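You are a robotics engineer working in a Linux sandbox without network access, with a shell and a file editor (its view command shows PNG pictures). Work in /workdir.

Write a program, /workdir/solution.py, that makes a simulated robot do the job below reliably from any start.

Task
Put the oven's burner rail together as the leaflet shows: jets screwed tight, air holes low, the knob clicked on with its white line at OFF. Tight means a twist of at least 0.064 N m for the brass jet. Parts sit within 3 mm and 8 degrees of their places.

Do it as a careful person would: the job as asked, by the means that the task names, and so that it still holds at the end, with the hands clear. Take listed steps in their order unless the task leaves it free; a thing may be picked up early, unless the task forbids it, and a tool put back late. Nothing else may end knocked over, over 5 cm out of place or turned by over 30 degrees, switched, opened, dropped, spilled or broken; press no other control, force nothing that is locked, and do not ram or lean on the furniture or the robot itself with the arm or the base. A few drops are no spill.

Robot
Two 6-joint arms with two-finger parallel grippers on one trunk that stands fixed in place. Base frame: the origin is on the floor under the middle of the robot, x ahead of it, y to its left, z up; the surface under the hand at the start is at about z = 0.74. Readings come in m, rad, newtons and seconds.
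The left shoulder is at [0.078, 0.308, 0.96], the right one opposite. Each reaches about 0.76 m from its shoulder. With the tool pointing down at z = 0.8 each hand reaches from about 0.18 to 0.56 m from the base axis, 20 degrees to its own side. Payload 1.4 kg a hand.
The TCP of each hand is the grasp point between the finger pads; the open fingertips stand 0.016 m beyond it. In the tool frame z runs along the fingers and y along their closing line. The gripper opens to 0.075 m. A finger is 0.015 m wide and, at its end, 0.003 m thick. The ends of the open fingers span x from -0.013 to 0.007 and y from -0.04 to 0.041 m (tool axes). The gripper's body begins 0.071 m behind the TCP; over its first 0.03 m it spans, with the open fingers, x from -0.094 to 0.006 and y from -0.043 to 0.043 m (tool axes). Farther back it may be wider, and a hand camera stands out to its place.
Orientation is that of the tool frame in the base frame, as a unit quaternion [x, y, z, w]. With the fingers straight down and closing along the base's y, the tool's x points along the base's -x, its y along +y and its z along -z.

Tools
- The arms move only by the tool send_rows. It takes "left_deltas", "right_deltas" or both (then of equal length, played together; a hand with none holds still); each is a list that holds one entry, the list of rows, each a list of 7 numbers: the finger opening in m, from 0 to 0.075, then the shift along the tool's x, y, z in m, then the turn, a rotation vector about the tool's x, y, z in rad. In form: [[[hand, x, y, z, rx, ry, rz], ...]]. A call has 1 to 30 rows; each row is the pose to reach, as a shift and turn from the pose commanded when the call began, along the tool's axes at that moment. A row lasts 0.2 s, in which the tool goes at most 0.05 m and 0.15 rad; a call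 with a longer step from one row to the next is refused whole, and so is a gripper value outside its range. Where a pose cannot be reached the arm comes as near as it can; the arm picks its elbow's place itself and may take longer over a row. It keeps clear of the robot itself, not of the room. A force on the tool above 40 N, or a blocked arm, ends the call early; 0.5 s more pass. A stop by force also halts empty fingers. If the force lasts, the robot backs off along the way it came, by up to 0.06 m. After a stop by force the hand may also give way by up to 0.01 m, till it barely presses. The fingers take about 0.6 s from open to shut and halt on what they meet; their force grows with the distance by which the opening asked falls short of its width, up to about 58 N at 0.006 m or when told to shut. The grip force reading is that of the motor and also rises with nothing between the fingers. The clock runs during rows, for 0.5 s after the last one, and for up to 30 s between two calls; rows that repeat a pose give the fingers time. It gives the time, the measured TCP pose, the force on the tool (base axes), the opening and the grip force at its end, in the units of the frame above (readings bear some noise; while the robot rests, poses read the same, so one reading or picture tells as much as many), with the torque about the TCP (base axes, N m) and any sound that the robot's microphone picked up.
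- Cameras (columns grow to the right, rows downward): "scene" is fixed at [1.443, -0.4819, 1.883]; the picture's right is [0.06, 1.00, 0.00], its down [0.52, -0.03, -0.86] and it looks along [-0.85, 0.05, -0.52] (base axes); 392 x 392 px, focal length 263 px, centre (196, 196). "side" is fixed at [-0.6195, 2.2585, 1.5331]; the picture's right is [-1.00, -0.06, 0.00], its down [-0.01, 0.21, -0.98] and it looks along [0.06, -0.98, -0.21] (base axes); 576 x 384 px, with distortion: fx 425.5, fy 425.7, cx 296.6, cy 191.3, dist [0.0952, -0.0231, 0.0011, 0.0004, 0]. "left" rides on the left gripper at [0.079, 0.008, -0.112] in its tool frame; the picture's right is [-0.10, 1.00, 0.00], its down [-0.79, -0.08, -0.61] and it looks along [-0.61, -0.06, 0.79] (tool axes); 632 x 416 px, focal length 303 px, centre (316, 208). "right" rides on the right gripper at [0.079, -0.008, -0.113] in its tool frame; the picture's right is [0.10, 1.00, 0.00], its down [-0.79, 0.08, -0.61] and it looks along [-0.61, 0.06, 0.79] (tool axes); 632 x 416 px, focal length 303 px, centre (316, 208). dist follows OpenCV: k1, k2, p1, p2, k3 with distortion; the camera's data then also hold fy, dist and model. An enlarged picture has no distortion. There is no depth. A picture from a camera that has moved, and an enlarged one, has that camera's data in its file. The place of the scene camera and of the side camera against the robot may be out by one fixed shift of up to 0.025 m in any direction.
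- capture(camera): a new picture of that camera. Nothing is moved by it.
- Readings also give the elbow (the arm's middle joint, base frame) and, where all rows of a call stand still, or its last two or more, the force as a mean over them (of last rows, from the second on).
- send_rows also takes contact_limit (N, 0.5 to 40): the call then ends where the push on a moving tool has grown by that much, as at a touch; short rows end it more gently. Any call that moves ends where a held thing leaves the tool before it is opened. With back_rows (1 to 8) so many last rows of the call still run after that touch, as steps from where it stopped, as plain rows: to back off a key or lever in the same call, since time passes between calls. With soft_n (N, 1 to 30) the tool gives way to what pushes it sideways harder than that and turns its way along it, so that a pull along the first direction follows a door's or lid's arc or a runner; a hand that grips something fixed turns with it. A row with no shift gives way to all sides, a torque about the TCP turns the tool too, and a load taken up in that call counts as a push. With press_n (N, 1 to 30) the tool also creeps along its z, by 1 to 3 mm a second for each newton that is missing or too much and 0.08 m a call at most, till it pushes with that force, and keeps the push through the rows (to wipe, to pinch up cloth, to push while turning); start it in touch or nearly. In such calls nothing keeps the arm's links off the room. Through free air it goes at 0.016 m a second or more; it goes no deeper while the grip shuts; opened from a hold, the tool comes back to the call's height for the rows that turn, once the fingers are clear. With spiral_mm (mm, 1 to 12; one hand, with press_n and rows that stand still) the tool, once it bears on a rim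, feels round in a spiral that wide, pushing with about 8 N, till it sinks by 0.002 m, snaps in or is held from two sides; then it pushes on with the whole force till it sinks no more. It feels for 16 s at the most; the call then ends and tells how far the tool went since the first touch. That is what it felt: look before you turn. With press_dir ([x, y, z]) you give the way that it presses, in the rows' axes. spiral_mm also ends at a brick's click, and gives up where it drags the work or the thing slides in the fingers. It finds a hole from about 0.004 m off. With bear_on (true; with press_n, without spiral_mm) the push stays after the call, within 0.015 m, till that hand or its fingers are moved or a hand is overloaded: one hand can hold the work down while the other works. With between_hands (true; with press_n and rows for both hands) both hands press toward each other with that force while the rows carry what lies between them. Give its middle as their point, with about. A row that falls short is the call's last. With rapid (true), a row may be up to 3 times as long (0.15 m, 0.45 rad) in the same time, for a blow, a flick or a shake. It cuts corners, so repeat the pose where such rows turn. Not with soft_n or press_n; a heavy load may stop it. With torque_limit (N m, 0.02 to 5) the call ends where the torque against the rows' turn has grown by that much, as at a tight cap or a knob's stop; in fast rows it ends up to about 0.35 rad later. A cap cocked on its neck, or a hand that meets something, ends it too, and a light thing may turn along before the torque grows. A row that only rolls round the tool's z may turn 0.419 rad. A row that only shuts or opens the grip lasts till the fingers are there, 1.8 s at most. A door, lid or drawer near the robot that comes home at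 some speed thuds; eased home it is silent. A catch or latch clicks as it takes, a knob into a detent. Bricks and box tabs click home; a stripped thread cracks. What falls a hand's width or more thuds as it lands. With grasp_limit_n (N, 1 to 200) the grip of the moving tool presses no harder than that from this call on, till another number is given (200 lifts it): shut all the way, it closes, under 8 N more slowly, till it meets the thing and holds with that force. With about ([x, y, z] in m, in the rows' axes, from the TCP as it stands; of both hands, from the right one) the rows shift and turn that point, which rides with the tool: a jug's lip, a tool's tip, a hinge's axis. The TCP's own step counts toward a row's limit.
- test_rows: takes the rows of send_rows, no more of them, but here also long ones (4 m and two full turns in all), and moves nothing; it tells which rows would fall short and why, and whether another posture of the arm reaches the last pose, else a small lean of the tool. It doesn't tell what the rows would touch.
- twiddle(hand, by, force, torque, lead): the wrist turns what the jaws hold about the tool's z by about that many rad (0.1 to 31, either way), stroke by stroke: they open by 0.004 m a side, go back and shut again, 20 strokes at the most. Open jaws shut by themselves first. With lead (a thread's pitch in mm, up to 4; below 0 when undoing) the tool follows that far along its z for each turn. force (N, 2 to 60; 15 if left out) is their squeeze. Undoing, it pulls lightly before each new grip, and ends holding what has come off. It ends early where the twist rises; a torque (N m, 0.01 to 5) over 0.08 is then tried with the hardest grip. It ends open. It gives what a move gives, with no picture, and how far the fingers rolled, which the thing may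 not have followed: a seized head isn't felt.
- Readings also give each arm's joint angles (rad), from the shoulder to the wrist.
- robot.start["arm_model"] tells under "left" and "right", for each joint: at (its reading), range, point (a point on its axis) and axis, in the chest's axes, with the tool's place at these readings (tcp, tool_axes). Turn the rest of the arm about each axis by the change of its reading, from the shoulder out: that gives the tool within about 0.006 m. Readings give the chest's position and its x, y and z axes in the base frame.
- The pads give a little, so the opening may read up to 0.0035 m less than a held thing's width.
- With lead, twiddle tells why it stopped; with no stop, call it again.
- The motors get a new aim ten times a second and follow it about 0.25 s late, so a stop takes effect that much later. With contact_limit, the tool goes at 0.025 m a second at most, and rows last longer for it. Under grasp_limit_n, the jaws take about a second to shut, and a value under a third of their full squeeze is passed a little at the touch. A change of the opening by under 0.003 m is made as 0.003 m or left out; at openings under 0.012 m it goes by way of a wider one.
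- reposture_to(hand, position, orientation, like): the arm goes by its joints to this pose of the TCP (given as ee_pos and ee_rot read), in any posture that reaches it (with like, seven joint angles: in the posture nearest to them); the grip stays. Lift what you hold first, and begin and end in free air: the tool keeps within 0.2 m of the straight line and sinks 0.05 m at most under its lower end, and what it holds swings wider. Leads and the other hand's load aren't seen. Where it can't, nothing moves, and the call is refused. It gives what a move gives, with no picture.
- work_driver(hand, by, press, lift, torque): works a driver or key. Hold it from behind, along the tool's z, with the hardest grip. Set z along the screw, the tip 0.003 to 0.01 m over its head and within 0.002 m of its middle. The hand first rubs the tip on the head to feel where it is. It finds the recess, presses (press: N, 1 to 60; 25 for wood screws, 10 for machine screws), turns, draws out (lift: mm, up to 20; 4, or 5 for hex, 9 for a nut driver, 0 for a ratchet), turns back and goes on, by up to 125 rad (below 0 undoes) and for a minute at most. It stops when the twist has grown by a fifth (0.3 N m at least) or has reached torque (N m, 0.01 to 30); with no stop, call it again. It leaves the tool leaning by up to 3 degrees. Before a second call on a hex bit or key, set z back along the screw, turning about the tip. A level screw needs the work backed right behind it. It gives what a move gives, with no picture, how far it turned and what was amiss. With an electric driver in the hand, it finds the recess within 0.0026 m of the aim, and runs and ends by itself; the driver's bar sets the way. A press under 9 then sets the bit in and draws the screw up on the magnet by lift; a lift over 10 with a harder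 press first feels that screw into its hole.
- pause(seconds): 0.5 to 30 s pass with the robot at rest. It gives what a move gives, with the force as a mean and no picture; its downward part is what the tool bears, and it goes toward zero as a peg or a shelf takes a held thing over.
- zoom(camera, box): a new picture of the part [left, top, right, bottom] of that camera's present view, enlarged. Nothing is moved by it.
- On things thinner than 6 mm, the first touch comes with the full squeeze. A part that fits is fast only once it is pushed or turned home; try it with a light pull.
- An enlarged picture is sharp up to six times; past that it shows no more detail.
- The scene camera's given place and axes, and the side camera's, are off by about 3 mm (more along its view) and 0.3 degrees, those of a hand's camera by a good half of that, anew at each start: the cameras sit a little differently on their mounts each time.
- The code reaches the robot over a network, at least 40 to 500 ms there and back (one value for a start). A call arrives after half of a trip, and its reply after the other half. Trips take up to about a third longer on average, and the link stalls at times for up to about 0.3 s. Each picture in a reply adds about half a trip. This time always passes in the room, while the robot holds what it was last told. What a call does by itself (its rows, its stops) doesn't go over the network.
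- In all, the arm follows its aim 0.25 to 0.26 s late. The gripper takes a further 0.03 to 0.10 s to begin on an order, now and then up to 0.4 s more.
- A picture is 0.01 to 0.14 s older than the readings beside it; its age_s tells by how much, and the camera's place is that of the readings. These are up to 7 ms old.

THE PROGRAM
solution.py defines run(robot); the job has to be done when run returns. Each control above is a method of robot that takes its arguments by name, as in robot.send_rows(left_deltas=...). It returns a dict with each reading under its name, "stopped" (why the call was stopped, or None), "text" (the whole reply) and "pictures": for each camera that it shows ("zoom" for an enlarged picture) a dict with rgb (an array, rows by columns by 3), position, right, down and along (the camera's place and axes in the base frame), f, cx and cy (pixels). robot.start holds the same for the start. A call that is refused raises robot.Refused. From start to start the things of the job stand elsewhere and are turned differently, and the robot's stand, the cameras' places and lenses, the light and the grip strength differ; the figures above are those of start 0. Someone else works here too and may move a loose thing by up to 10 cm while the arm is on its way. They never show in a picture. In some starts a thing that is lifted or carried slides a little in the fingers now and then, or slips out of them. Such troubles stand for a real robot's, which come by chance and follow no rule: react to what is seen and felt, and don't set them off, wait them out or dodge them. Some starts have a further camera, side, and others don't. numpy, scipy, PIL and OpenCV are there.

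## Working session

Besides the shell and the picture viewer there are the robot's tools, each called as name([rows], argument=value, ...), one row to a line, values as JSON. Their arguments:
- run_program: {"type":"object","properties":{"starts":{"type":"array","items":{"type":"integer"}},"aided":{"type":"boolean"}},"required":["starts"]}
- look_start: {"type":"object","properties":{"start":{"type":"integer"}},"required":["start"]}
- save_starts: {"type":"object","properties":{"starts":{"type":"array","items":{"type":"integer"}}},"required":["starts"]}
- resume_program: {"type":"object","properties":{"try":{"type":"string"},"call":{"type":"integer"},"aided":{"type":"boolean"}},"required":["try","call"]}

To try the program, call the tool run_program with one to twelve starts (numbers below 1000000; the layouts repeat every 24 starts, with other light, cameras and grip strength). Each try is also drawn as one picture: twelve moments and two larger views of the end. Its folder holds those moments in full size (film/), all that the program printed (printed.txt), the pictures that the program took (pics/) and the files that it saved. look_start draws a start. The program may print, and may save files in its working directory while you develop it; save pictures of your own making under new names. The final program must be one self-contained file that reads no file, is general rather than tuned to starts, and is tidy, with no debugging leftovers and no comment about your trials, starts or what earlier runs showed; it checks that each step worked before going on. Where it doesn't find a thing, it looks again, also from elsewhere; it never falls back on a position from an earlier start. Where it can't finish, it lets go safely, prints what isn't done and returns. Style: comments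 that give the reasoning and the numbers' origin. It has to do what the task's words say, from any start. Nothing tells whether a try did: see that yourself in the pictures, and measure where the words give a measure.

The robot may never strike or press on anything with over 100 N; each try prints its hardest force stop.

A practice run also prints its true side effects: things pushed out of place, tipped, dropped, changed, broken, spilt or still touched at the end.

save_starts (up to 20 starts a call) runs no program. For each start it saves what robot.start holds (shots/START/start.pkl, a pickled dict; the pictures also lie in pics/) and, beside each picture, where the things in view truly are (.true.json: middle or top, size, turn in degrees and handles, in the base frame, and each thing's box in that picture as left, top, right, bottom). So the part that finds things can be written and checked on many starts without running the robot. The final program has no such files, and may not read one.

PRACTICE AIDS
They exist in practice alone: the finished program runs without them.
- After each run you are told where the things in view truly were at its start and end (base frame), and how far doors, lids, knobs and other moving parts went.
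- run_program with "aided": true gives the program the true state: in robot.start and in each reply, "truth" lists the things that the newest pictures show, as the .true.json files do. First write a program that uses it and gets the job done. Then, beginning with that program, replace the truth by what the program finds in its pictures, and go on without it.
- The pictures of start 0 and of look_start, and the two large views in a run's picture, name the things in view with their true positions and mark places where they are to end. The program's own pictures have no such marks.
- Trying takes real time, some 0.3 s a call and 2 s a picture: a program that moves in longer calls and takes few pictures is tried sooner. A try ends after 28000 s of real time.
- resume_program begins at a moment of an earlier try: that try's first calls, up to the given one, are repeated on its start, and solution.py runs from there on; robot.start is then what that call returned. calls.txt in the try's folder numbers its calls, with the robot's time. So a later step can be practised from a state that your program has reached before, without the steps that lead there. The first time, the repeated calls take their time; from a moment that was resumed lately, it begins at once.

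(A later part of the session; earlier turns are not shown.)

run_program(starts=[120,121,123,127,128,130,135,140], aided=true)

```text
start 120: the program ran to its end; ended at 814 s after 379 calls; force stops 0; side effects: ob knob is still touched; picture: runs/037_start120/film.png
truly, at the start (base frame, m): burner rail middle [0.495, 0.022, 0.763], turned -95.0 degrees; long mixer tube middle [0.425, 0.328, 0.777], turned -103.0 degrees; large burner head middle [0.506, -0.181, 0.753], turned -34.0 degrees; short mixer tube middle [0.314, 0.103, 0.765], turned 172.0 degrees; small burner head middle [0.32, -0.107, 0.753], turned -139.0 degrees; long mixer tube middle [0.334, 0.275, 0.777], turned 107.0 degrees; large burner head middle [0.424, -0.285, 0.753], turned 118.0 degrees; brass jet middle [0.387, 0.069, 0.749], turned -63.0 degrees; brass jet middle [0.334, 0.005, 0.749], turned 71.0 degrees; brass jet middle [0.369, 0.113, 0.749], turned 5.0 degrees; gas knob middle [0.25, 0.064, 0.753], turned -151.0 degrees; grill bar middle [0.365, 0.455, 0.75], turned -90.0 degrees; grill bar middle [0.365, 0.505, 0.75], turned -90.0 degrees; grill bar middle [0.365, 0.555, 0.75], turned -90.0 degrees; grease cup middle [0.35, 0.65, 0.758], turned -90.0 degrees; coal grate middle [0.561, 0.455, 0.751], turned -90.0 degrees
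truly, at the end (base frame, m): burner rail middle [0.495, 0.022, 0.763], turned -95.0 degrees; long mixer tube middle [0.425, 0.328, 0.777], turned -103.0 degrees; large burner head middle [0.506, -0.181, 0.753], turned -34.0 degrees; short mixer tube middle [0.307, 0.187, 0.765], turned -88.0 degrees; small burner head middle [0.357, -0.056, 0.753], turned 167.0 degrees; long mixer tube middle [0.334, 0.275, 0.777], turned 107.0 degrees; large burner head middle [0.424, -0.285, 0.753], turned 118.0 degrees; brass jet middle [0.387, 0.069, 0.749], turned -63.0 degrees; brass jet middle [0.334, 0.005, 0.749], turned 71.0 degrees; brass jet middle [0.369, 0.113, 0.749], turned 5.0 degrees; grill bar middle [0.365, 0.505, 0.75], turned -90.0 degrees; grill bar middle [0.365, 0.555, 0.75], turned -90.0 degrees; grill bar middle [0.365, 0.455, 0.75], turned -90.0 degrees; grease cup middle [0.35, 0.65, 0.758], turned -90.0 degrees; grease gutter middle [0.285, 0.75, 0.748], turned -90.0 degrees; coal grate middle [0.561, 0.455, 0.751], turned -90.0 degrees
mem 423 mishaps 1 wall 1414 cpu 306

start 121: the program ran to its end; ended at 462 s after 206 calls; force stops 0; side effects: none; picture: runs/037_start121/film.png
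truly, at the start (base frame, m): burner rail middle [0.536, 0.1, 0.763], turned -88.0 degrees; long mixer tube middle [0.302, 0.366, 0.777], turned 57.0 degrees; large burner head middle [0.362, -0.05, 0.753], turned 6.0 degrees; short mixer tube middle [0.411, 0.258, 0.765], turned 165.0 degrees; small burner head middle [0.37, 0.039, 0.753], turned -16.0 degrees; long mixer tube middle [0.595, 0.324, 0.777], turned -77.0 degrees; large burner head middle [0.502, -0.123, 0.753], turned 69.0 degrees; brass jet middle [0.391, 0.312, 0.749], turned -109.0 degrees; brass jet middle [0.339, 0.146, 0.749], turned 172.0 degrees; brass jet middle [0.391, 0.174, 0.749], turned -94.0 degrees; gas knob middle [0.391, 0.106, 0.753], turned -103.0 degrees
truly, at the end (base frame, m): burner rail middle [0.536, 0.1, 0.763], turned -88.0 degrees; long mixer tube middle [0.302, 0.366, 0.777], turned 57.0 degrees; large burner head middle [0.331, 0.006, 0.753], turned -159.0 degrees; short mixer tube middle [0.411, 0.258, 0.765], turned 165.0 degrees; small burner head middle [0.466, 0.287, 0.753], turned 130.0 degrees; long mixer tube middle [0.595, 0.324, 0.777], turned -77.0 degrees; large burner head middle [0.502, -0.123, 0.753], turned 69.0 degrees; brass jet middle [0.391, 0.312, 0.749], turned -109.0 degrees; brass jet middle [0.339, 0.146, 0.749], turned 172.0 degrees; gas knob middle [0.392, 0.065, 0.753], turned -30.0 degrees; leaflet middle [0.745, 0.096, 0.873], turned -94.0 degrees
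mem 389 mishaps 0 wall 578 cpu 40

start 123: the program ran to its end; ended at 900 s after 363 calls; force stops 0; side effects: ob knob is still touched; picture: runs/037_start123/film.png
truly, at the start (base frame, m): burner rail middle [0.49, 0.123, 0.763], turned -91.0 degrees; long mixer tube middle [0.375, 0.266, 0.777], turned 24.0 degrees; large burner head middle [0.273, -0.064, 0.753], turned -46.0 degrees; short mixer tube middle [0.289, 0.305, 0.765], turned 70.0 degrees; small burner head middle [0.372, 0.171, 0.753], turned -41.0 degrees; long mixer tube middle [0.493, 0.31, 0.777], turned 11.0 degrees; large burner head middle [0.335, -0.164, 0.753], turned -58.0 degrees; brass jet middle [0.292, 0.223, 0.749], turned -121.0 degrees; brass jet middle [0.309, 0.058, 0.749], turned 127.0 degrees; brass jet middle [0.274, 0.169, 0.749], turned 150.0 degrees; gas knob middle [0.381, 0.071, 0.753], turned -152.0 degrees; leaflet middle [0.683, 0.209, 0.873], turned -94.0 degrees
truly, at the end (base frame, m): burner rail middle [0.49, 0.123, 0.763], turned -91.0 degrees; long mixer tube middle [0.375, 0.266, 0.777], turned 24.0 degrees; large burner head middle [0.273, -0.064, 0.753], turned -46.0 degrees; short mixer tube middle [0.289, 0.305, 0.765], turned 70.0 degrees; small burner head middle [0.364, 0.179, 0.753], turned -154.0 degrees; long mixer tube middle [0.493, 0.31, 0.777], turned 11.0 degrees; large burner head middle [0.335, -0.164, 0.753], turned -58.0 degrees; brass jet middle [0.309, 0.058, 0.749], turned 127.0 degrees; gas knob middle [0.357, -0.008, 0.777], turned -71.0 degrees; leaflet middle [0.683, 0.209, 0.873], turned -94.0 degrees
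mem 406 mishaps 0 wall 1288 cpu 199

start 127: the program ran to its end; ended at 521 s after 238 calls; force stops 0; side effects: none; picture: runs/037_start127/film.png
truly, at the start (base frame, m): burner rail middle [0.625, 0.267, 0.763], turned -91.0 degrees; long mixer tube middle [0.501, 0.278, 0.777], turned 152.0 degrees; large burner head middle [0.594, -0.018, 0.753], turned 87.0 degrees; short mixer tube middle [0.396, 0.47, 0.765], turned -46.0 degrees; small burner head middle [0.407, -0.011, 0.753], turned 119.0 degrees; long mixer tube middle [0.399, 0.24, 0.777], turned 11.0 degrees; large burner head middle [0.474, 0.097, 0.753], turned 18.0 degrees; brass jet middle [0.49, 0.497, 0.749], turned -119.0 degrees; brass jet middle [0.444, 0.401, 0.749], turned -122.0 degrees; brass jet middle [0.503, 0.18, 0.749], turned -59.0 degrees; gas knob middle [0.385, 0.099, 0.753], turned -92.0 degrees; grill bar middle [0.465, 0.655, 0.75], turned -90.0 degrees; grill bar middle [0.465, 0.705, 0.75], turned -90.0 degrees; grill bar middle [0.465, 0.755, 0.75], turned -90.0 degrees
truly, at the end (base frame, m): burner rail middle [0.625, 0.267, 0.763], turned -91.0 degrees; long mixer tube middle [0.501, 0.278, 0.777], turned 152.0 degrees; large burner head middle [0.594, -0.018, 0.753], turned 87.0 degrees; small burner head middle [0.377, 0.34, 0.753], turned 123.0 degrees; long mixer tube middle [0.399, 0.24, 0.777], turned 11.0 degrees; large burner head middle [0.416, 0.138, 0.753], turned -145.0 degrees; brass jet middle [0.49, 0.497, 0.749], turned -119.0 degrees; brass jet middle [0.444, 0.401, 0.749], turned -122.0 degrees; brass jet middle [0.503, 0.18, 0.749], turned -59.0 degrees; leaflet middle [0.812, 0.198, 0.873], turned -92.0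 degrees
mem 393 mishaps 0 wall 681 cpu 60

start 128: the program ran to its end; ended at 746 s after 301 calls; force stops 0; side effects: ob knob is still touched; picture: runs/037_start128/film.png
truly, at the start (base frame, m): burner rail middle [0.501, 0.158, 0.763], turned -97.0 degrees; long mixer tube middle [0.346, 0.546, 0.777], turned 156.0 degrees; large burner head middle [0.333, 0.137, 0.753], turned 121.0 degrees; short mixer tube middle [0.312, 0.214, 0.765], turned 29.0 degrees; small burner head middle [0.379, -0.131, 0.753], turned 56.0 degrees; long mixer tube middle [0.385, 0.475, 0.777], turned -72.0 degrees; large burner head middle [0.498, -0.091, 0.753], turned -141.0 degrees; brass jet middle [0.379, 0.304, 0.749], turned 94.0 degrees; brass jet middle [0.377, 0.207, 0.749], turned 109.0 degrees; brass jet middle [0.254, 0.23, 0.749], turned -132.0 degrees; gas knob middle [0.384, -0.033, 0.753], turned -59.0 degrees
truly, at the end (base frame, m): burner rail middle [0.501, 0.158, 0.763], turned -97.0 degrees; long mixer tube middle [0.346, 0.546, 0.777], turned 156.0 degrees; large burner head middle [0.333, 0.137, 0.753], turned 121.0 degrees; short mixer tube middle [0.312, 0.214, 0.765], turned 29.0 degrees; small burner head middle [0.327, 0.405, 0.753], turned 74.0 degrees; long mixer tube middle [0.385, 0.475, 0.777], turned -72.0 degrees; large burner head middle [0.498, -0.091, 0.753], turned -141.0 degrees; gas knob middle [0.332, 0.008, 0.777], turned -97.0 degrees; leaflet middle [0.717, 0.129, 0.873], turned -89.0 degrees
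mem 405 mishaps 0 wall 1051 cpu 170

start 130: the program ran to its end; ended at 457 s after 226 calls; force stops 0; side effects: none; picture: runs/037_start130/film.png
truly, at the start (base frame, m): burner rail middle [0.53, 0.13, 0.763], turned -90.0 degrees; long mixer tube middle [0.319, 0.34, 0.777], turned -18.0 degrees; large burner head middle [0.356, -0.1, 0.753], turned 54.0 degrees; short mixer tube middle [0.376, 0.349, 0.765], turned 109.0 degrees; small burner head middle [0.353, 0.154, 0.753], turned 132.0 degrees; long mixer tube middle [0.629, 0.135, 0.777], turned 60.0 degrees; large burner head middle [0.424, -0.202, 0.753], turned -108.0 degrees; brass jet middle [0.422, 0.266, 0.749], turned -119.0 degrees; brass jet middle [0.424, 0.218, 0.749], turned -157.0 degrees; brass jet middle [0.419, 0.144, 0.749], turned -92.0 degrees; gas knob middle [0.392, 0.069, 0.753], turned 165.0 degrees
truly, at the end (base frame, m): burner rail middle [0.53, 0.13, 0.763], turned -90.0 degrees; long mixer tube middle [0.319, 0.34, 0.777], turned -18.0 degrees; large burner head middle [0.347, 0.003, 0.753], turned -116.0 degrees; short mixer tube middle [0.376, 0.349, 0.765], turned 109.0 degrees; small burner head middle [0.329, 0.121, 0.753], turned 77.0 degrees; long mixer tube middle [0.629, 0.135, 0.777], turned 60.0 degrees; large burner head middle [0.424, -0.202, 0.753], turned -108.0 degrees; gas knob middle [0.329, 0.22, 0.753], turned 164.0 degrees; leaflet middle [0.764, 0.12, 0.873], turned -91.0 degrees
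mem 396 mishaps 0 wall 655 cpu 54

start 135: the program ran to its end; ended at 345 s after 172 calls; force stops 0; side effects: none; picture: runs/037_start135/film.png
truly, at the start (base frame, m): burner rail middle [0.562, 0.027, 0.763], turned -84.0 degrees; long mixer tube middle [0.307, 0.118, 0.777], turned 69.0 degrees; large burner head middle [0.431, -0.128, 0.753], turned -14.0 degrees; short mixer tube middle [0.452, 0.406, 0.765], turned -29.0 degrees; small burner head middle [0.593, -0.198, 0.753], turned 78.0 degrees; long mixer tube middle [0.354, 0.263, 0.777], turned -16.0 degrees; large burner head middle [0.351, -0.003, 0.753], turned -143.0 degrees; brass jet middle [0.506, 0.261, 0.749], turned 56.0 degrees; brass jet middle [0.424, 0.073, 0.749], turned 89.0 degrees; gas knob middle [0.342, -0.108, 0.753], turned -37.0 degrees; grill bar middle [0.415, 0.505, 0.75], turned -90.0 degrees
truly, at the end (base frame, m): burner rail middle [0.562, 0.027, 0.763], turned -84.0 degrees; long mixer tube middle [0.307, 0.118, 0.777], turned 69.0 degrees; large burner head middle [0.432, 0.319, 0.753], turned -59.0 degrees; short mixer tube middle [0.452, 0.406, 0.765], turned -29.0 degrees; small burner head middle [0.38, 0.095, 0.753], turned 148.0 degrees; long mixer tube middle [0.354, 0.263, 0.777], turned -16.0 degrees; large burner head middle [0.351, -0.003, 0.753], turned -143.0 degrees; brass jet middle [0.506, 0.261, 0.749], turned 56.0 degrees; brass jet middle [0.421, 0.073, 0.749], turned 180.0 degrees; brass jet middle [0.448, -0.006, 0.749], turned -151.0 degrees; gas knob middle [0.391, -0.062, 0.753], turned -74.0 degrees; grill bar middle [0.415, 0.505, 0.75], turned -90.0 degrees; grill bar middle [0.415, 0.555, 0.75],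 turned -90.0 degrees; coal grate middle [0.611, 0.505, 0.751], turned -90.0 degrees; grill bar middle [0.415, 0.605, 0.75], turned -90.0 degrees; grease cup middle [0.4, 0.7, 0.758], turned -90.0 degrees
mem 393 mishaps 0 wall 473 cpu 23

start 140: the program ran to its end; ended at 1118 s after 477 calls; force stops 0; side effects: ob knob on the floor; ob tube0 is still touched; picture: runs/037_start140/film.png
truly, at the start (base frame, m): burner rail middle [0.544, 0.191, 0.763], turned -100.0 degrees; long mixer tube middle [0.311, 0.154, 0.777], turned 64.0 degrees; large burner head middle [0.383, 0.078, 0.753], turned -161.0 degrees; short mixer tube middle [0.344, 0.309, 0.765], turned -25.0 degrees; small burner head middle [0.325, -0.07, 0.753], turned 80.0 degrees; long mixer tube middle [0.527, 0.453, 0.777], turned 28.0 degrees; large burner head middle [0.463, -0.026, 0.753], turned -131.0 degrees; brass jet middle [0.409, 0.361, 0.749], turned -82.0 degrees; brass jet middle [0.475, 0.374, 0.749], turned -120.0 degrees; brass jet middle [0.428, 0.218, 0.749], turned 78.0 degrees; gas knob middle [0.402, 0.164, 0.753], turned 159.0 degrees
truly, at the end (base frame, m): burner rail middle [0.544, 0.191, 0.763], turned -100.0 degrees; long mixer tube middle [0.313, 0.153, 0.805], turned 65.0 degrees; large burner head middle [0.383, 0.078, 0.753], turned -161.0 degrees; short mixer tube middle [0.358, 0.238, 0.765], turned -86.0 degrees; long mixer tube middle [0.527, 0.453, 0.777], turned 28.0 degrees; large burner head middle [0.463, -0.026, 0.753], turned -131.0 degrees; brass jet middle [0.409, 0.361, 0.749], turned -82.0 degrees; brass jet middle [0.475, 0.374, 0.749], turned -120.0 degrees; brass jet middle [0.353, 0.319, 0.751], turned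 27.0 degrees; gas knob middle [0.596, 0.09, 0.013], turned -61.0 degrees; leaflet middle [0.764, 0.151, 0.873], turned -91.0 degrees
mem 475 mishaps 1 wall 1701 cpu 429
```

```bash
cd /workdir; cat /tmp/bash_jobs.1000/99d26a6223eb/stdout | tail -30; grep -E "NO|LOOP" /tmp/o1.txt /tmp/o2.txt | head; wc -l /tmp/o1.txt /tmp/o2.txt; ls runs | tail -10
```

```text
0 135s sets 4 ;1 114s sets 4 ;2 62s sets 4 ;3 206s sets 5 ;4 86s sets 4 ;5 47s sets 3 5 47s  | L-102/40>s0/-32 L15/-0>M-88/-0 Sl165/10 | L23/-0>s-90/-0 L-90/35>s60/-38 L0/-0>M-88/-0 Sl165/10 | NOPLAN last jet;6 66s sets 3 ;7 116s sets 4 ;8 114s sets 5 ;9 217s sets 5 ;10 115s sets 3 ;11 78s sets 4 ;12 108s sets 6 ;13 133s sets 5 ;14 80s sets 6 ;15 107s sets 4 ;16 116s sets 6 ;17 64s sets 3 ;18 76s sets 4 ;19 137s sets 6 ;20 97s sets 3 ;21 173s sets 4 ;22 179s sets 5 ;23 118s sets 6 ;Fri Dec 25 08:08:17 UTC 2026
/tmp/o1.txt:5 47s  | L-102/40>s0/-32 L15/-0>M-88/-0 Sl165/10 | L23/-0>s-90/-0 L-90/35>s60/-38 L0/-0>M-88/-0 Sl165/10 | NOPLAN last jet
  12 /tmp/o1.txt
  12 /tmp/o2.txt
  24 total
036_start96
036_start97
037_start120
037_start121
037_start123
037_start127
037_start128
037_start130
037_start135
037_start140
```

```bash
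cd /workdir; cat src/a_geom.py src/b_shapes.py src/c_view.py
```

```text
import collections
import contextlib
import functools
import itertools

import cv2
import numpy as np
from scipy import ndimage, signal
from scipy.spatial import Delaunay, KDTree
from scipy.spatial.transform import Rotation

MM = 0.001
DEG = np.pi / 180
EX, EY, UP = np.eye(3)


# ---------------------------------------------------------------------------- geometry

def turn(vector):
    return Rotation.from_rotvec(vector).as_matrix()


def turn_vector(R):
    return Rotation.from_matrix(R).as_rotvec()


def unit(v):
    return v / (np.linalg.norm(v, axis=-1, keepdims=True) + 1e-12)


def wrap(angle):
    return (angle + np.pi) % (2 * np.pi) - np.pi


def heading(v):
    return np.arctan2(v[1], v[0])


def level(angle):
    return np.array([np.cos(angle), np.sin(angle), 0.0])


def elevation(pose):
    """Angle of a thing's z axis above the level: 90 degrees when it stands upright."""
    return np.arcsin(np.clip(pose.R[2, 2], -1, 1))


class Pose:
    """A rigid placement. pose @ pose chains two, pose @ points maps points."""

    def __init__(self, p=(0, 0, 0), R=np.eye(3)):
        self.p, self.R = np.array(p, float), R

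    def __matmul__(self, other):
        if isinstance(other, Pose):
            return Pose(self @ other.p, self.R @ other.R)
        return np.asarray(other, float) @ self.R.T + self.p

    def inv(self):
        return Pose(-self.p @ self.R, self.R.T)

    def shifted(self, d):
        return Pose(self.p + d, self.R)

    def nudged(self, e):
        """Shifted by e[:3] and turned about its own origin by e[3:], in the outer axes."""
        return Pose(self.p + e[:3], turn(e[3:]) @ self.R)

    def swung(self, vector, about):
        Q = turn(vector)
        return Pose(about + Q @ (self.p - about), Q @ self.R)

    def minus(self, other):
        """The nudge that takes other to self."""
        return np.r_[self.p - other.p, turn_vector(self.R @ other.R.T)]


def stations(length, step):
    n = max(2, int(length / step))
    return (np.arange(n)[:, None] + 0.5) / n


def line(a, b, step):
    a, b = np.asarray(a, float), np.asarray(b, float)
    points = a + stations(np.linalg.norm(b - a), step) * (b - a)
    return points, np.broadcast_to(unit(b - a), points.shape)


class Block:
    """A box with rounded edges, sizes in mm."""

    def __init__(self, xs, ys, zs, rounding=0.0, drawn="all"):
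        lo, hi = np.array([xs, ys, zs], float).T * MM
        self.mid, self.half, self.r, self.drawn = (lo + hi) / 2, (hi - lo) / 2, rounding * MM, drawn

    def gap(self, X):
        d = np.abs(X - self.mid) - self.half + self.r
        return np.linalg.norm(np.maximum(d, 0), axis=-1) + np.minimum(d.max(-1), 0) - self.r

    def skin(self):
        return self.mid + self.half * np.array(list(itertools.product((-1, 1), repeat=3)))

    def edges(self, eye, step):
        """Only edges against the background: a rounded crease has no sharp line."""
        core = self.half - self.r
        for a, b, c in {"all": ((0, 1, 2), (1, 0, 2), (2, 0, 1)), "top": ((0, 1, 2), (1, 0, 2)), "none": ()}[self.drawn]:
            for sb, sc in ((1, 1), (-1, 1), (1, -1), (-1, -1))[:4 if self.drawn == "all" else 2]:
                p, run = self.mid.copy(), np.eye(3)[a] * core[a]
                p[[b, c]] += sb * core[b], sc * core[c]
                vb, vc = sb * (eye - p)[b], sc * (eye - p)[c]
                if (vb > 0) != (vc > 0) and core[a] > MM:
                    p[[b, c]] += self.r * unit(np.array([sb * abs(vc), sc * abs(vb)]))
                    yield line(p - run, p + run, step)


class Cone:
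    """An upright cylinder or cone from (radius, height) to (radius, height), in mm."""

    def __init__(self, foot, top, at=(0, 0)):
        (self.r0, self.z0), (self.r1, self.z1) = np.array([foot, top], float) * MM
        self.at = np.r_[at, 0] * MM
        self.slope = (self.r1 - self.r0) / (self.z1 - self.z0)

    def gap(self, X):
        X = X - self.at
        r, z, height = np.hypot(X[..., 0], X[..., 1]) - self.r0, X[..., 2] - self.z0, self.z1 - self.z0
        side = (r - self.slope * np.clip(z, 0, height)) / np.hypot(1, self.slope)
        nearest = np.clip((z + self.slope * r) / (1 + self.slope ** 2), 0, height)   # on the mantle
        return np.where(side > 0, np.hypot(r - self.slope * nearest, z - nearest), np.maximum(side, np.maximum(-z, z - height)))

    def skin(self):
        shares = np.linspace(0, 1, 2 + int((self.z1 - self.z0) / (15 * MM)))
        return np.array([self.at + level(a) * (self.r0 + s * (self.r1 - self.r0)) + UP * (self.z0 + s * (self.z1 - self.z0))
                         for s in shares for a in np.arange(0, 360, 22.5) * DEG])

    def edges(self, eye, step):
        e = eye - self.at
        cos = (self.r0 + self.slope * (e[2] - self.z0)) / (np.hypot(e[0], e[1]) + 1e-9)
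        for sign in (1, -1) if abs(cos) < 0.95 else ():
            out = level(heading(e) + sign * np.arccos(cos))
            yield line(self.at + out * self.r0 + UP * self.z0, self.at + out * self.r1 + UP * self.z1, step)


class Ring:
    """A level circle that shows as an edge (radius and height in mm)."""

    def __init__(self, r, z, at=(0, 0)):
        self.r, self.mid = r * MM, np.r_[at, z] * MM

    def edges(self, eye, step):
        a = 2 * np.pi * stations(2 * np.pi * self.r, min(step, self.r / 2))
        yield self.mid + self.r * (np.cos(a) * EX + np.sin(a) * EY), np.cos(a) * EY - np.sin(a) * EX


class Patch:
    """A printed level rectangle, in mm."""

    def __init__(self, xs, ys, z):
        self.corners = np.array([(xs[i], ys[j], z) for i, j in ((0, 0), (1, 0), (1, 1), (0, 1))]) * MM

    def edges(self, eye, step):
        for k in range(4):
            yield line(self.corners[k - 1], self.corners[k], step)


class Placed:
    """A shape at a pose, as a piece of a larger one. It only hides other edges."""

    def __init__(self, shape, pose):
        self.shape, self.pose = shape, pose

    def gap(self, X):
        return self.shape.gap(self.pose.inv() @ X)

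    def skin(self):
        return self.pose @ self.shape.skin

    def edges(self, eye, step):
        return ()


class Shape:
    """A thing as a set of such pieces, within a given radius of its z axis and a height."""

    def __init__(self, name, radius, height, pieces):
        self.name, self.radius, self.height, self.pieces = name, radius * MM, height * MM, pieces
        self.solids = [piece for piece in pieces if hasattr(piece, "gap")]
        self.skin = np.concatenate([solid.skin() for solid in self.solids])
        self.mid = UP * self.height / 2
        self.size = np.hypot(self.radius, self.height / 2)

    def gap(self, X):
        """Distance of points from the surface, negative inside."""
        return np.min([solid.gap(X) for solid in self.solids], axis=0)

    def edges(self, eye, step):
        found = [edge for piece in self.pieces for edge in piece.edges(eye, step)]
        return tuple(np.concatenate(column) for column in zip(*found))

    def yellow(self, X):
        """Which edge points show as a step in yellowness."""
        return np.zeros(len(X), bool)


class Loose(Shape):
    """A loose part. holds: (height on its axis, width, direction of the closing line or None
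    for any), in mm. rests: (elevation of its axis, turn about it) in which it can lie, the usual
    first. lean: how far it may lean when let go and still come to stand. Angles in degrees.
    weight: in N. flip: the half turn that only a mark on the part tells, if there is one."""

    def __init__(self, name, radius, height, pieces, holds, rests, lean, weight, flip=None):
        super().__init__(name, radius, height, pieces)
        self.rests, self.lean, self.weight, self.flip = np.array(rests) * DEG, lean * DEG, weight, flip
        self.holds = [(z * MM, width * MM, across) for z, width, across in holds]
        self.round = all(across is None for _, _, across in holds)

    def resting(self, spot, R):
        """The pose of this orientation with the middle over a spot and the lowest point on it."""
        return Pose(np.r_[spot[:2] - (R @ self.mid)[:2], spot[2] - (self.skin @ R[2]).min()], R)


# ---------------------------------------------------------------------------- the things
# Sizes were measured in the hand cameras' pictures, weights by how far they make the arm sag.

TABLE = 0.74

# The rail's frame: x along the bar, y from the valve toward the bar (which is OFF), z = 0 on the table.
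STUDS = [np.array([x, 30, 38]) * MM for x in (-85, 0, 85)]   # their feet, on the bar
SHAFT = np.array([42.6, -36, 29.5]) * MM                     # its foot, on the valve block


class Rail(Shape):
    BAR = Block((-120.2, 120.2), (12.7, 47.1), (10.3, 38.5), 4.3)

    def __init__(self, mounted=()):
        super().__init__("burner rail", 150, 47, [
            Block((-135, 135), (-65, 65), (0, 9.7), 1.5, "top"),   # base plate
            self.BAR,
            Block((14, 71), (-64.6, -7.6), (10, 28.9), 0, "none"),   # valve block ...
            Patch((13.7, 71.3), (-64.9, -7.3), 29.2),                # ... and its white top
            Patch((-110, -10), (-53.1, -17.1), 10.4),                # label
            Block((-136, -120), (22, 38), (15, 32), 0, "none"),      # brass inlet
            Block((38, 47), (-8, 13), (15, 26), 0, "none"),          # brass pipe to the valve
            Cone((2.9, 29), (2.9, 40), (42.6, -36)), Ring(1.9, 41.8, (42.6, -36)),
            *(piece for x in (-85, 0, 85) for piece in
              (Cone((3.9, 38), (3.9, 46), (x, 30)), Ring(2.9, 47, (x, 30)), Ring(3.9, 38.3, (x, 30)))),
            *mounted])

    def yellow(self, X):
        """The bar's edges: by brightness, the leaflet's dark foot just behind them would pass for one."""
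        return np.abs(self.BAR.gap(X)) < 0.05 * MM


RAIL = Rail()
JET = Loose("brass jet", 9, 22, [
    Cone((8.9, 0), (8.95, 16)), Cone((8.95, 16), (3.9, 22)), Ring(4.9, 0), Ring(8.9, 0), Ring(8.95, 16), Ring(3.9, 22)],
    [(11, 18, None)], [(0, 0), (90, 0), (-90, 0)], 22, 0.3, Pose(UP * 16 * MM, turn(EX * np.pi)))
LONG_TUBE, SHORT_TUBE = TUBES = [Loose(name + " mixer tube", 12.4, h, [
    Cone((12.35, 0), (12.35, h)), Ring(12.35, 0), Ring(9.4, 0), Ring(12.35, h), Ring(9.4, h)],
    [(z, 24.7, None) for z in heights], [(90, 0), (0, 0)], 8, h / 80, Pose(UP * h * MM, turn(EX * np.pi)))
    for name, h, heights in (("long", 75, (55, 38, 20)), ("short", 50, (36, 18)))]
AIR_HOLE, AIR_HOLE_RADIUS = 24 * MM, 3.95 * MM   # above a tube's lower end
LARGE_HEAD, SMALL_HEAD = (Loose(name + " burner head", r, 26, [
    Cone((18, 0), (18, 14)), Cone((r, 14), (r, 23)), Cone((r, 23), (0.6 * r, 26)), Ring(18, 0), Ring(r, 14), Ring(r, 23)],
    [(17, 2 * r, None)], [(90, 0), (-90, 0), (0, 0), (tipped, 0)], 25, weight)
    for name, r, tipped, weight in (("large", 28, 40, 1.5), ("small", 21, 14, 1.0)))
KNOB = Loose("gas knob", 17, 26, [
    Cone((16.9, 0), (16.9, 8)), Ring(16.9, 0), Ring(16.9, 8), Block((-6, 6), (-16, 16), (8, 26), 2, "top"),
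    Patch((-1.35, 1.35), (2, 14.8), 26.1)],
    [(18, 12, EX), (18, 32, EY), (8, 34, None)],
    [(90, 0), (-31, 0), (-31, 180), (-3, 90), (-3, -90), (-90, 0)], 25, 0.1, Pose(R=turn(UP * np.pi)))
KIT = {JET: 3, LONG_TUBE: 2, SHORT_TUBE: 1, LARGE_HEAD: 2, SMALL_HEAD: 1, KNOB: 1}

# The hand, in the tool frame.
PAD = np.array([1.2, 0, 11]) * MM                    # where a part's axis should cross the pads
TIPS = np.array([[7, 0, 16], [-4.5, 0, 16]]) * MM    # the corners of the fingers' ends
CAMERA = np.array([79, 0, -112]) * MM


def finger_gap(X, opening):
    """Distance of points from the fingers and the gripper's body, roughly."""
    x, y, z = X[..., 0], np.abs(X[..., 1]) - opening / 2, X[..., 2]
    back = 16 * MM - z
    finger = np.max([x - 7 * MM, (-x - 4.5 * MM - 0.92 * back) / 1.36, -x - 94 * MM, -y, y - 3 * MM - 0.3 * back, -back], axis=0)
    body = np.max([x - 9 * MM, -x - 94 * MM, np.abs(X[..., 1]) - 60 * MM, z + 58 * MM], axis=0)
    return np.minimum(finger, body)


def behind_hand(X, eye, opening):
    """Which points the hand hides from its own camera."""
    length = np.linalg.norm(X - eye, axis=-1, keepdims=True)
    steps = np.linspace(0.07, 0.16, 31)[:, None, None]
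    return (finger_gap(eye + np.minimum(steps, length - MM) * (X - eye) / length, opening) < 0.4 * MM).any(0)


@functools.lru_cache
def hand_skin(opening_mm):
    """Points on the hand, and the room that each needs: the tips are placed by sight, while an
    error of 3 degrees moves a point the more the farther back it is."""
    points = [(x, side * (opening_mm / 2 + y), 16 - back) for back in (0, 5, 12, 20, 30, 40, 52, 64, 76)
              for x in np.linspace(7, -4.5 - 0.92 * back, 2 + back // 12) for y in (0, 3 + 0.28 * back) for side in (1, -1)]
    points += [(x, y, z) for x in np.linspace(-94, 7, 8) for y in np.linspace(-45, 45, 7) for z in (-66, -85, -105, -130)
               if z == -66 or x in (-94, 7) or abs(y) == 45]
    around = unit(np.array([v for v in itertools.product((-1, 0, 1), repeat=3) if any(v)]))
    points = np.concatenate([np.array(points) * MM, CAMERA + around * (22, 28, 22) * MM, CAMERA - (0.04, 0, 0) + around * 16 * MM])
    return points, 1.5 * MM + 0.05 * np.hypot(points[:, 0], points[:, 2] - 16 * MM)


# ---------------------------------------------------------------------------- seeing

RAY = np.geomspace(0.7, 110, 30)[:, None, None] * MM   # where a line of sight is tested
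YELLOW = unit(np.array([1, 1, -2]))                    # in red, green and blue


class View:
    """A picture with the true place of its camera, as well as that is known."""

    def __init__(self, picture, eye, hand, opening):
        self.rgb, self.eye, self.hand, self.opening = picture["rgb"], eye, hand, opening
        self.f, self.centre = picture["f"], np.array([picture["cx"], picture["cy"]]) - 0.5
        self.extent = np.array(self.rgb.shape[1::-1])
        # In logarithms a step of colour is as high in shadow as in light; the 20 grey
        # levels keep the grain of black areas from counting.
        self.log = np.log(self.rgb.astype(np.float32) + 20)
        self.blurs = {}

    def blurred(self, sigma):
        if sigma not in self.blurs:
            self.blurs[sigma] = cv2.GaussianBlur(self.log, (0, 0), sigma)
        return self.blurs[sigma]

    def pixels(self, X):
        d = self.eye.inv() @ X
        return self.centre + self.f * d[..., :2] / np.maximum(d[..., 2:], MM)

    def pixel_size(self, point):
        return max((point - self.eye.p) @ self.eye.R[:, 2], 0.03) / self.f

    def rays(self, u):
        return np.concatenate([(u - self.centre) / self.f, np.ones(u.shape[:-1] + (1,))], -1) @ self.eye.R.T

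    def on_plane(self, u, z):
        rays = self.rays(u)
        return self.eye.p + rays * (z - self.eye.p[2]) / np.minimum(rays[..., 2:], -1e-3)

    def sample(self, image, u):
        u = u.astype(np.float32)
        return cv2.remap(image, u[..., 0], u[..., 1], cv2.INTER_LINEAR, borderMode=cv2.BORDER_REPLICATE)

    def open_to(self, X, others=()):
< truncated 14 characters >ch points are in the picture and hidden neither by the fingers nor by others."""
        u = self.pixels(X)
        seen = ((u > 4) & (u < self.extent - 5)).all(-1) & ~behind_hand(self.hand.inv() @ X, self.hand.inv() @ self.eye.p, self.opening)
        sight = X + RAY * unit(self.eye.p - X)
        for shape, pose in others:
            near = np.linalg.norm(sight - pose @ shape.mid, axis=-1) < shape.size
            hidden = np.zeros(near.shape, bool)
            hidden[near] = shape.gap(pose.inv() @ sight[near]) < -0.1 * MM
            seen &= ~hidden.any(0)
        return seen

    def outline(self, shape, pose, others=(), spacing=7):
        """Visible edge points in the shape's frame, their pixels and their normals in the picture."""
        step = spacing * self.pixel_size(pose @ shape.mid)
        points, tangents = shape.edges(pose.inv() @ self.eye.p, step)
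        X = pose @ points
        u = self.pixels(X)
        run = self.pixels(pose @ (points + tangents * step / spacing)) - u
        keep = self.open_to(X, [(shape, pose), *others]) & (np.linalg.norm(run, axis=1) > 0.2)
        return points[keep], u[keep], unit(run[keep])[:, ::-1] * (1, -1)

    def find_edges(self, u, normals, reach, yellow):
        """Offset along each normal to the best edge within reach pixels, and that edge's height.
        At the points marked yellow, only the step in yellowness counts as height."""
        s = np.arange(-reach - 2, reach + 2.1, 0.5)
        image, profile = self.blurred(0.9 if reach < 7 else 1.6), 0
        for aside in (-2, 0, 2):
            at = (u + aside * normals[:, ::-1] * (1, -1))[:, None] + s[:, None] * normals[:, None]
            profile = profile + self.sample(image, at) / 3
        steps, s = profile[:, 4:] - profile[:, :-4], s[2:-2]
        rise = np.linalg.norm(steps, axis=2)
        a, b, c = rise[:, :-2], rise[:, 1:-1], rise[:, 2:]
        height = np.where(yellow[:, None], ndimage.maximum_filter1d(np.abs(steps[:, 1:-1] @ YELLOW), 7), b)
        merit = np.sqrt(height) * ((b >= a) & (b > c)) * np.exp(-0.5 * (s[1:-1] / (0.8 * reach)) ** 2)
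        k = np.arange(len(u)), merit.argmax(1)
        offset = s[1:-1][k[1]] + 0.25 * (a - c)[k] / np.minimum((a - 2 * b + c)[k], -1e-9)
        return offset, height[k] * (merit[k] > 0)


def edge_field(image, faint):
    """Direction of an image's edges, as a complex number of the doubled angle (so that light-dark and
    dark-light count alike). Its length is near 1 where the slope per pixel is well above faint."""
    g = (cv2.Sobel(image, -1, 1, 0) + 1j * cv2.Sobel(image, -1, 0, 1)) / 8
    return ((g * g).sum(2) / ((np.abs(g) ** 2).sum(2) + faint ** 2)).astype(np.complex64)


def shares(u, spacing):
    """How much each point of an outline counts. Rings seen edge-on heap their points on one
    line, which would otherwise outvote all the rest."""
    return 3 / np.maximum(KDTree(u).query_ball_point(u, 1.2 * spacing, return_length=True), 3)


def grain(shape):
    """The step (m) in which a shape is sought."""
    return max(0.5 * MM, shape.size / 70)


def search(view, shape, guesses, spread, radius, others):
    """Slide the outline of each guess over the picture, up to radius (m) from where it is
    expected. Gives the guesses moved to their best match, best first."""
    mid = guesses[0] @ shape.mid
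    scale = max(1.0, grain(shape) / view.pixel_size(mid))
    n = int(radius / view.pixel_size(mid) / scale) + 1
    small = cv2.resize(view.log, None, fx=1 / scale, fy=1 / scale, interpolation=cv2.INTER_AREA)
    field = np.pad(edge_field(cv2.GaussianBlur(small, (0, 0), 0.9), 0.05), n + 2)
    ranked, prior = [], np.linalg.inv(spread[:3, :3])
    for guess in guesses:
        _, u, normals = view.outline(shape, guess, others, spacing=2.5 * scale)
        total = np.zeros((2 * n + 1, 2 * n + 1), np.complex64)
        weights = shares(u, 2.5 * scale)
        for (col, row), normal, weight in zip(np.round((u + 0.5) / scale - 0.5).astype(int) + 2, normals, weights):
            total += field[row:row + 2 * n + 1, col:col + 2 * n + 1] * np.complex64(weight * complex(*normal) ** -2)
        row, col = np.unravel_index(total.real.argmax(), total.shape)
        mid = guess @ shape.mid
        ray = view.rays(view.pixels(mid) + scale * np.array([col - n, row - n]))
        there = view.eye.p + ray * (ray @ prior @ (mid - view.eye.p)) / (ray @ prior @ ray)   # the likeliest point on it
        ranked.append((total.real.max() / (weights.sum() + 8), guess.shifted(there - mid)))
    return [pose for _, pose in sorted(ranked, key=lambda entry: -entry[0])]


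class Fit:
    """A measured pose, its covariance, and the share of the outline that lies on edges."""

    def __init__(self, pose, cov=None, match=0.0, count=0):
        self.pose, self.cov, self.match, self.count = pose, cov, match, count


def fit(views, shape, guess, spread, reach, others=(), start=None):
    """Draw the outline of a shape onto the edges in the views, from the guess or another start within
    reach (m) of them. spread is the covariance of the guess; it holds what the pictures can't tell."""
    pose, prior = start or guess, np.linalg.inv(spread)
    for shrink in (1, 0.7, 0.5, 0.35, 0.2, 0.1, 0.1):
        rows = []
        for view in views:
            points, u, normals = view.outline(shape, pose, others)
            if len(points):
                size = view.pixel_size(pose @ shape.mid)
                within = int(np.clip(reach * shrink / size, 3, 40))
                offset, height = view.find_edges(u, normals, within, shape.yellow(points))
                slopes = [((view.pixels(pose.nudged(e) @ points) - u) * normals).sum(1) / 1e-5 for e in 1e-5 * np.eye(6)]
                # Neighbouring points share their errors (0.4 px of grain, 0.12 mm of shape),
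                # so each is given three times that.
                error = np.full(len(u), np.hypot(0.4, 0.12 * MM / size))
                rows.append(np.column_stack([*slopes, offset, height, error, np.maximum(within / 4, error), shares(u, 7)]))
        if sum(map(len, rows)) < 12:
            return Fit(guess)
        rows = np.concatenate(rows)
        A, (offset, height, error, slack, share) = rows[:, :6], rows[:, 6:].T
        clear = height ** 2 / (height ** 2 + 0.06 ** 2)
        step = np.zeros(6)
        for _ in range(5):
            weight = clear / (1 + ((offset - A @ step) / (1.5 * slack)) ** 2) ** 2 / (3 * error) ** 2
            cov = np.linalg.inv(A.T * weight @ A + prior)
            step = cov @ (A.T * weight @ offset - prior @ pose.minus(guess))
        pose = pose.nudged(step)
    match = np.average(clear * np.exp(-0.5 * ((offset - A @ step) / (1.5 * error)) ** 2), weights=share)
    # A thing of another size fits too, at another distance; so a long way from the guess counts against it.
    way = pose.minus(guess)
    return Fit(pose, cov, match - 0.01 * max(way @ prior @ way - 6, 0), len(rows))


def best_of(fits):
    return max(fits, key=lambda found: found.match)


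def locate(view, shape, guesses, spread, radius, others=()):
    """The best Fit of a shape within radius (m) of some guesses."""
    return best_of(fit([view], shape, pose, spread, 3.5 * grain(shape), others)
                   for pose in search(view, shape, guesses, spread, radius, others)[:3])


def spread_of(shift_mm, turn_deg, axes=np.eye(3)):
    """A covariance from standard deviations along and about some axes."""
    Q = np.kron(np.eye(2), axes)
    return Q @ np.diag(np.r_[np.ones(3) * shift_mm * MM, np.ones(3) * turn_deg * DEG] ** 2) @ Q.T


def air_hole(view, shape, pose):
    """How far below a tube's middle an air hole shows, or 0. On the unrolled mantle it is a circle."""
    cell, facing = 0.5 * MM, heading(pose.inv() @ view.eye.p)
    rim = np.array([level(facing + a) for a in np.arange(-1.15, 1.15, cell / shape.radius)]) * shape.radius
    heights = np.arange(AIR_HOLE - 8 * MM, shape.height - AIR_HOLE + 8 * MM, cell)
    X = pose @ (rim + UP * heights[:, None, None])
    field = edge_field(view.sample(view.blurred(0.9), view.pixels(X)), 0.02) * view.open_to(X.reshape(-1, 3)).reshape(X.shape[:2])
    rows, cols = np.mgrid[-10:11, -10:11] * cell
    ring = np.exp(-0.5 * ((np.hypot(rows, cols) - AIR_HOLE_RADIUS) / (0.7 * cell)) ** 2)
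    score = signal.fftconvolve(field, ring / ring.sum() * np.exp(-2j * np.arctan2(rows, cols)), "same").real.max(1)
    near = np.abs(heights - heights[score.argmax()]) < 1.5 * cell
    below = shape.height / 2 - np.average(heights[near], weights=score[near] - score[near].min() + 1e-6)
    return below * (score.max() > 0.5 and abs(abs(below) - shape.height / 2 + AIR_HOLE) < 1.5 * MM)


def white_line(view, shape, pose):
    """How much more green than 3 mm to either side the red knob shows where its white line should be."""
    X = pose @ (np.array([[(x, y, 26.2) for y in range(5, 13)] for x in np.arange(-4.5, 4.6, 0.5)]) * MM)
    green = view.sample(view.blurred(0.9), view.pixels(X))[..., 1]
    seen = view.open_to(X.reshape(-1, 3), [(shape, pose)]).reshape(green.shape).all(0)
    # Doubled, since the line is often in the hand's shadow.
    return 2 * max(((green[6:-6] - np.maximum(green[:-12], green[12:])) * seen).mean(1).max(), 0)


def mark_vote(view, shape, pose):
    """1 if a part's mark clearly shows where this pose has it, -1 if at the other end, else 0."""
    if shape.flip is None:
        return 0
    poses = pose, pose @ shape.flip
    if shape in TUBES:   # the short one's holes are just 1 mm off its middle; they are measured to 0.25 mm
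        lead, least = air_hole(view, shape, pose), 0.4 * MM
    elif shape is JET:   # its marks are the bore and the cone, which make 0.1 to 0.25 of the outline's match
        here, there = (fit([view], shape, p, spread_of(2, 2), MM).match for p in poses)
        lead, least = here - there, 0.05
    else:
        here, there = (white_line(view, shape, p) for p in poses)
        lead, least = here - there, 0.2 + min(here, there)
    return int(np.sign(lead)) * (abs(lead) > least)


@functools.lru_cache(8)
def colours(view):
    """Masks of a whole picture. Yellowness (log green - log blue) is the same all over the wood,
    in light and shade: 0.25 above that of the grey gripper. Brass lies 0.4 higher still."""
    log = cv2.GaussianBlur(np.log(view.rgb.astype(np.float32) + 8), (0, 0), 1.0)
    red, yellow, light = log[..., 0] - log[..., 1], log[..., 1] - log[..., 2], log[..., 1]
    u = np.mgrid[2:view.extent[0]:4, 2:view.extent[1]:4].T
    far = view.eye.p + 0.3 * unit(view.rays(u)).reshape(-1, 3)
    hand = behind_hand(view.hand.inv() @ far, view.hand.inv() @ view.eye.p, view.opening).reshape(u.shape[:2])
    hand = cv2.resize(hand.astype(np.uint8), tuple(view.extent)) > 0
    above_grey = yellow - np.median(yellow[hand])
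    wood = (above_grey > 0.1) & (above_grey < 0.5) & ~hand
    wood |= not wood.any()
    red, yellow, light = (x - np.median(x[wood]) for x in (red, yellow, light))
    clear = ~ndimage.binary_dilation(hand, iterations=6)
    glare = (view.rgb[..., 0] > 240) & (above_grey > 0.03) & (yellow < 0)   # overexposed wood loses its colour
    return {"wood": ((np.abs(yellow) < 0.11) & (np.abs(red) < 0.15) | glare) & ~hand, "clear": clear,
            "brass": (yellow > 0.22) & (red < 0.45), "red": (red > 0.4) & (yellow < 0.15),
            "grey": (yellow < -0.11) & (red < 0.1) & (light < -0.25)}


def silhouette(view, solids, pose, rim):
    """Mask of a thing in a picture, widened by rim (m)."""
    mask = np.zeros(view.rgb.shape[:2], np.uint8)
    for solid in solids:
        X = pose @ solid.skin()
        if ((view.eye.inv() @ X)[:, 2] > 0.02).all():
            hull = cv2.convexHull(view.pixels(X).astype(np.int32))
            cv2.fillConvexPoly(mask, hull, 1)
            cv2.polylines(mask, [hull], True, 1, 1 + int(2 * rim / view.pixel_size(X.mean(0))))
    return mask > 0


def blobs(view, colour, things, sizes):
    """The pixels of each patch of a colour that no known thing explains, that lies among wood
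    or known things, and that is from sizes[0] to sizes[1] (m) long."""
    masks = colours(view)
    known = erased = np.zeros(view.rgb.shape[:2], bool)
    for shape, pose in things:
        known = known | silhouette(view, shape.solids, pose, 5 * MM)
        # On the rail's dark plate, brass and red still stand out.
        erased = erased | silhouette(view, shape.solids[shape is RAIL and colour != "grey":], pose, 5 * MM)
    mask = ndimage.binary_closing(masks[colour] & masks["clear"] & ~erased, iterations=2)
    labels, count = ndimage.label(ndimage.binary_opening(ndimage.binary_fill_holes(mask)))
    for label in range(1, count + 1):
        blob = labels == label
        u = np.argwhere(blob)[:, ::-1].astype(float)
        point = view.on_plane(u.mean(0), TABLE + 0.02)
        length = np.ptp(u, axis=0).max() * view.pixel_size(point)
        if sizes[0] < length < sizes[1] and 0.1 < point[0] < 0.85 and -0.55 < point[1] < 0.75:
            around = ndimage.binary_dilation(blob, iterations=8) & ~ndimage.binary_dilation(blob, iterations=3) & masks["clear"]
            if not things or (masks["wood"] | known)[around].mean() > 0.5:
                yield u


def mouths(view, things, least):
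    """Pixels at which the dark bore of an upright tube may show. Steel mirrors the wood, so colour
    doesn't find it; but redrawn as seen from above, the bore is a dark circle of known size. least: the
    share of that circle that must be an edge from dark to light."""
    cell, bore = 1.5 * MM, 9.4 * MM
    X = np.array([0.12, -0.5, TABLE + 0.06]) + cell * np.moveaxis(np.mgrid[:450, :800, :1][..., 0], 0, -1)
    u = view.pixels(X)
    clear = colours(view)["clear"].copy()
    for shape, pose in things:
        if shape is not RAIL:
            clear &= ~silhouette(view, shape.solids, pose, 3 * MM)
    flat = view.sample(view.blurred(0.9), u).mean(-1)
    slope = np.array(np.gradient(flat))
    slope /= np.hypot(np.hypot(*slope), 0.04)
    offsets = np.mgrid[-9:10, -9:10] * cell
    ring = np.exp(-0.5 * ((np.hypot(*offsets) - bore) / (0.6 * cell)) ** 2)
    score = sum(cv2.filter2D(g, -1, ring * d / bore / ring.sum()) for g, d in zip(slope, offsets))
    score *= view.sample(clear.astype(np.float32), u) * ((u > 0) & (u < view.extent)).all(-1)
    peaks = (score > least) & (score == ndimage.maximum_filter(score, 15))
    return u[peaks]


def spun(shape, pose):
    """A pose and, where that shows, the same turned about its axis by up to 40 degrees."""
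    return [pose] if shape.round else [pose @ Pose(R=turn(UP * a * DEG)) for a in range(-40, 41, 8)]


def lying_at(shape, rests, spot):
    """The poses in which a part may rest at a spot: every 10 degrees of heading, where that shows."""
    return [shape.resting(spot, turn(UP * a) @ turn(EY * (np.pi / 2 - rise)) @ turn(UP * spin)) for rise, spin in rests
            for a in ([0] if shape.round and abs(rise) > 1.5 else np.arange(0, 180 if shape in TUBES else 360, 10) * DEG)]
```

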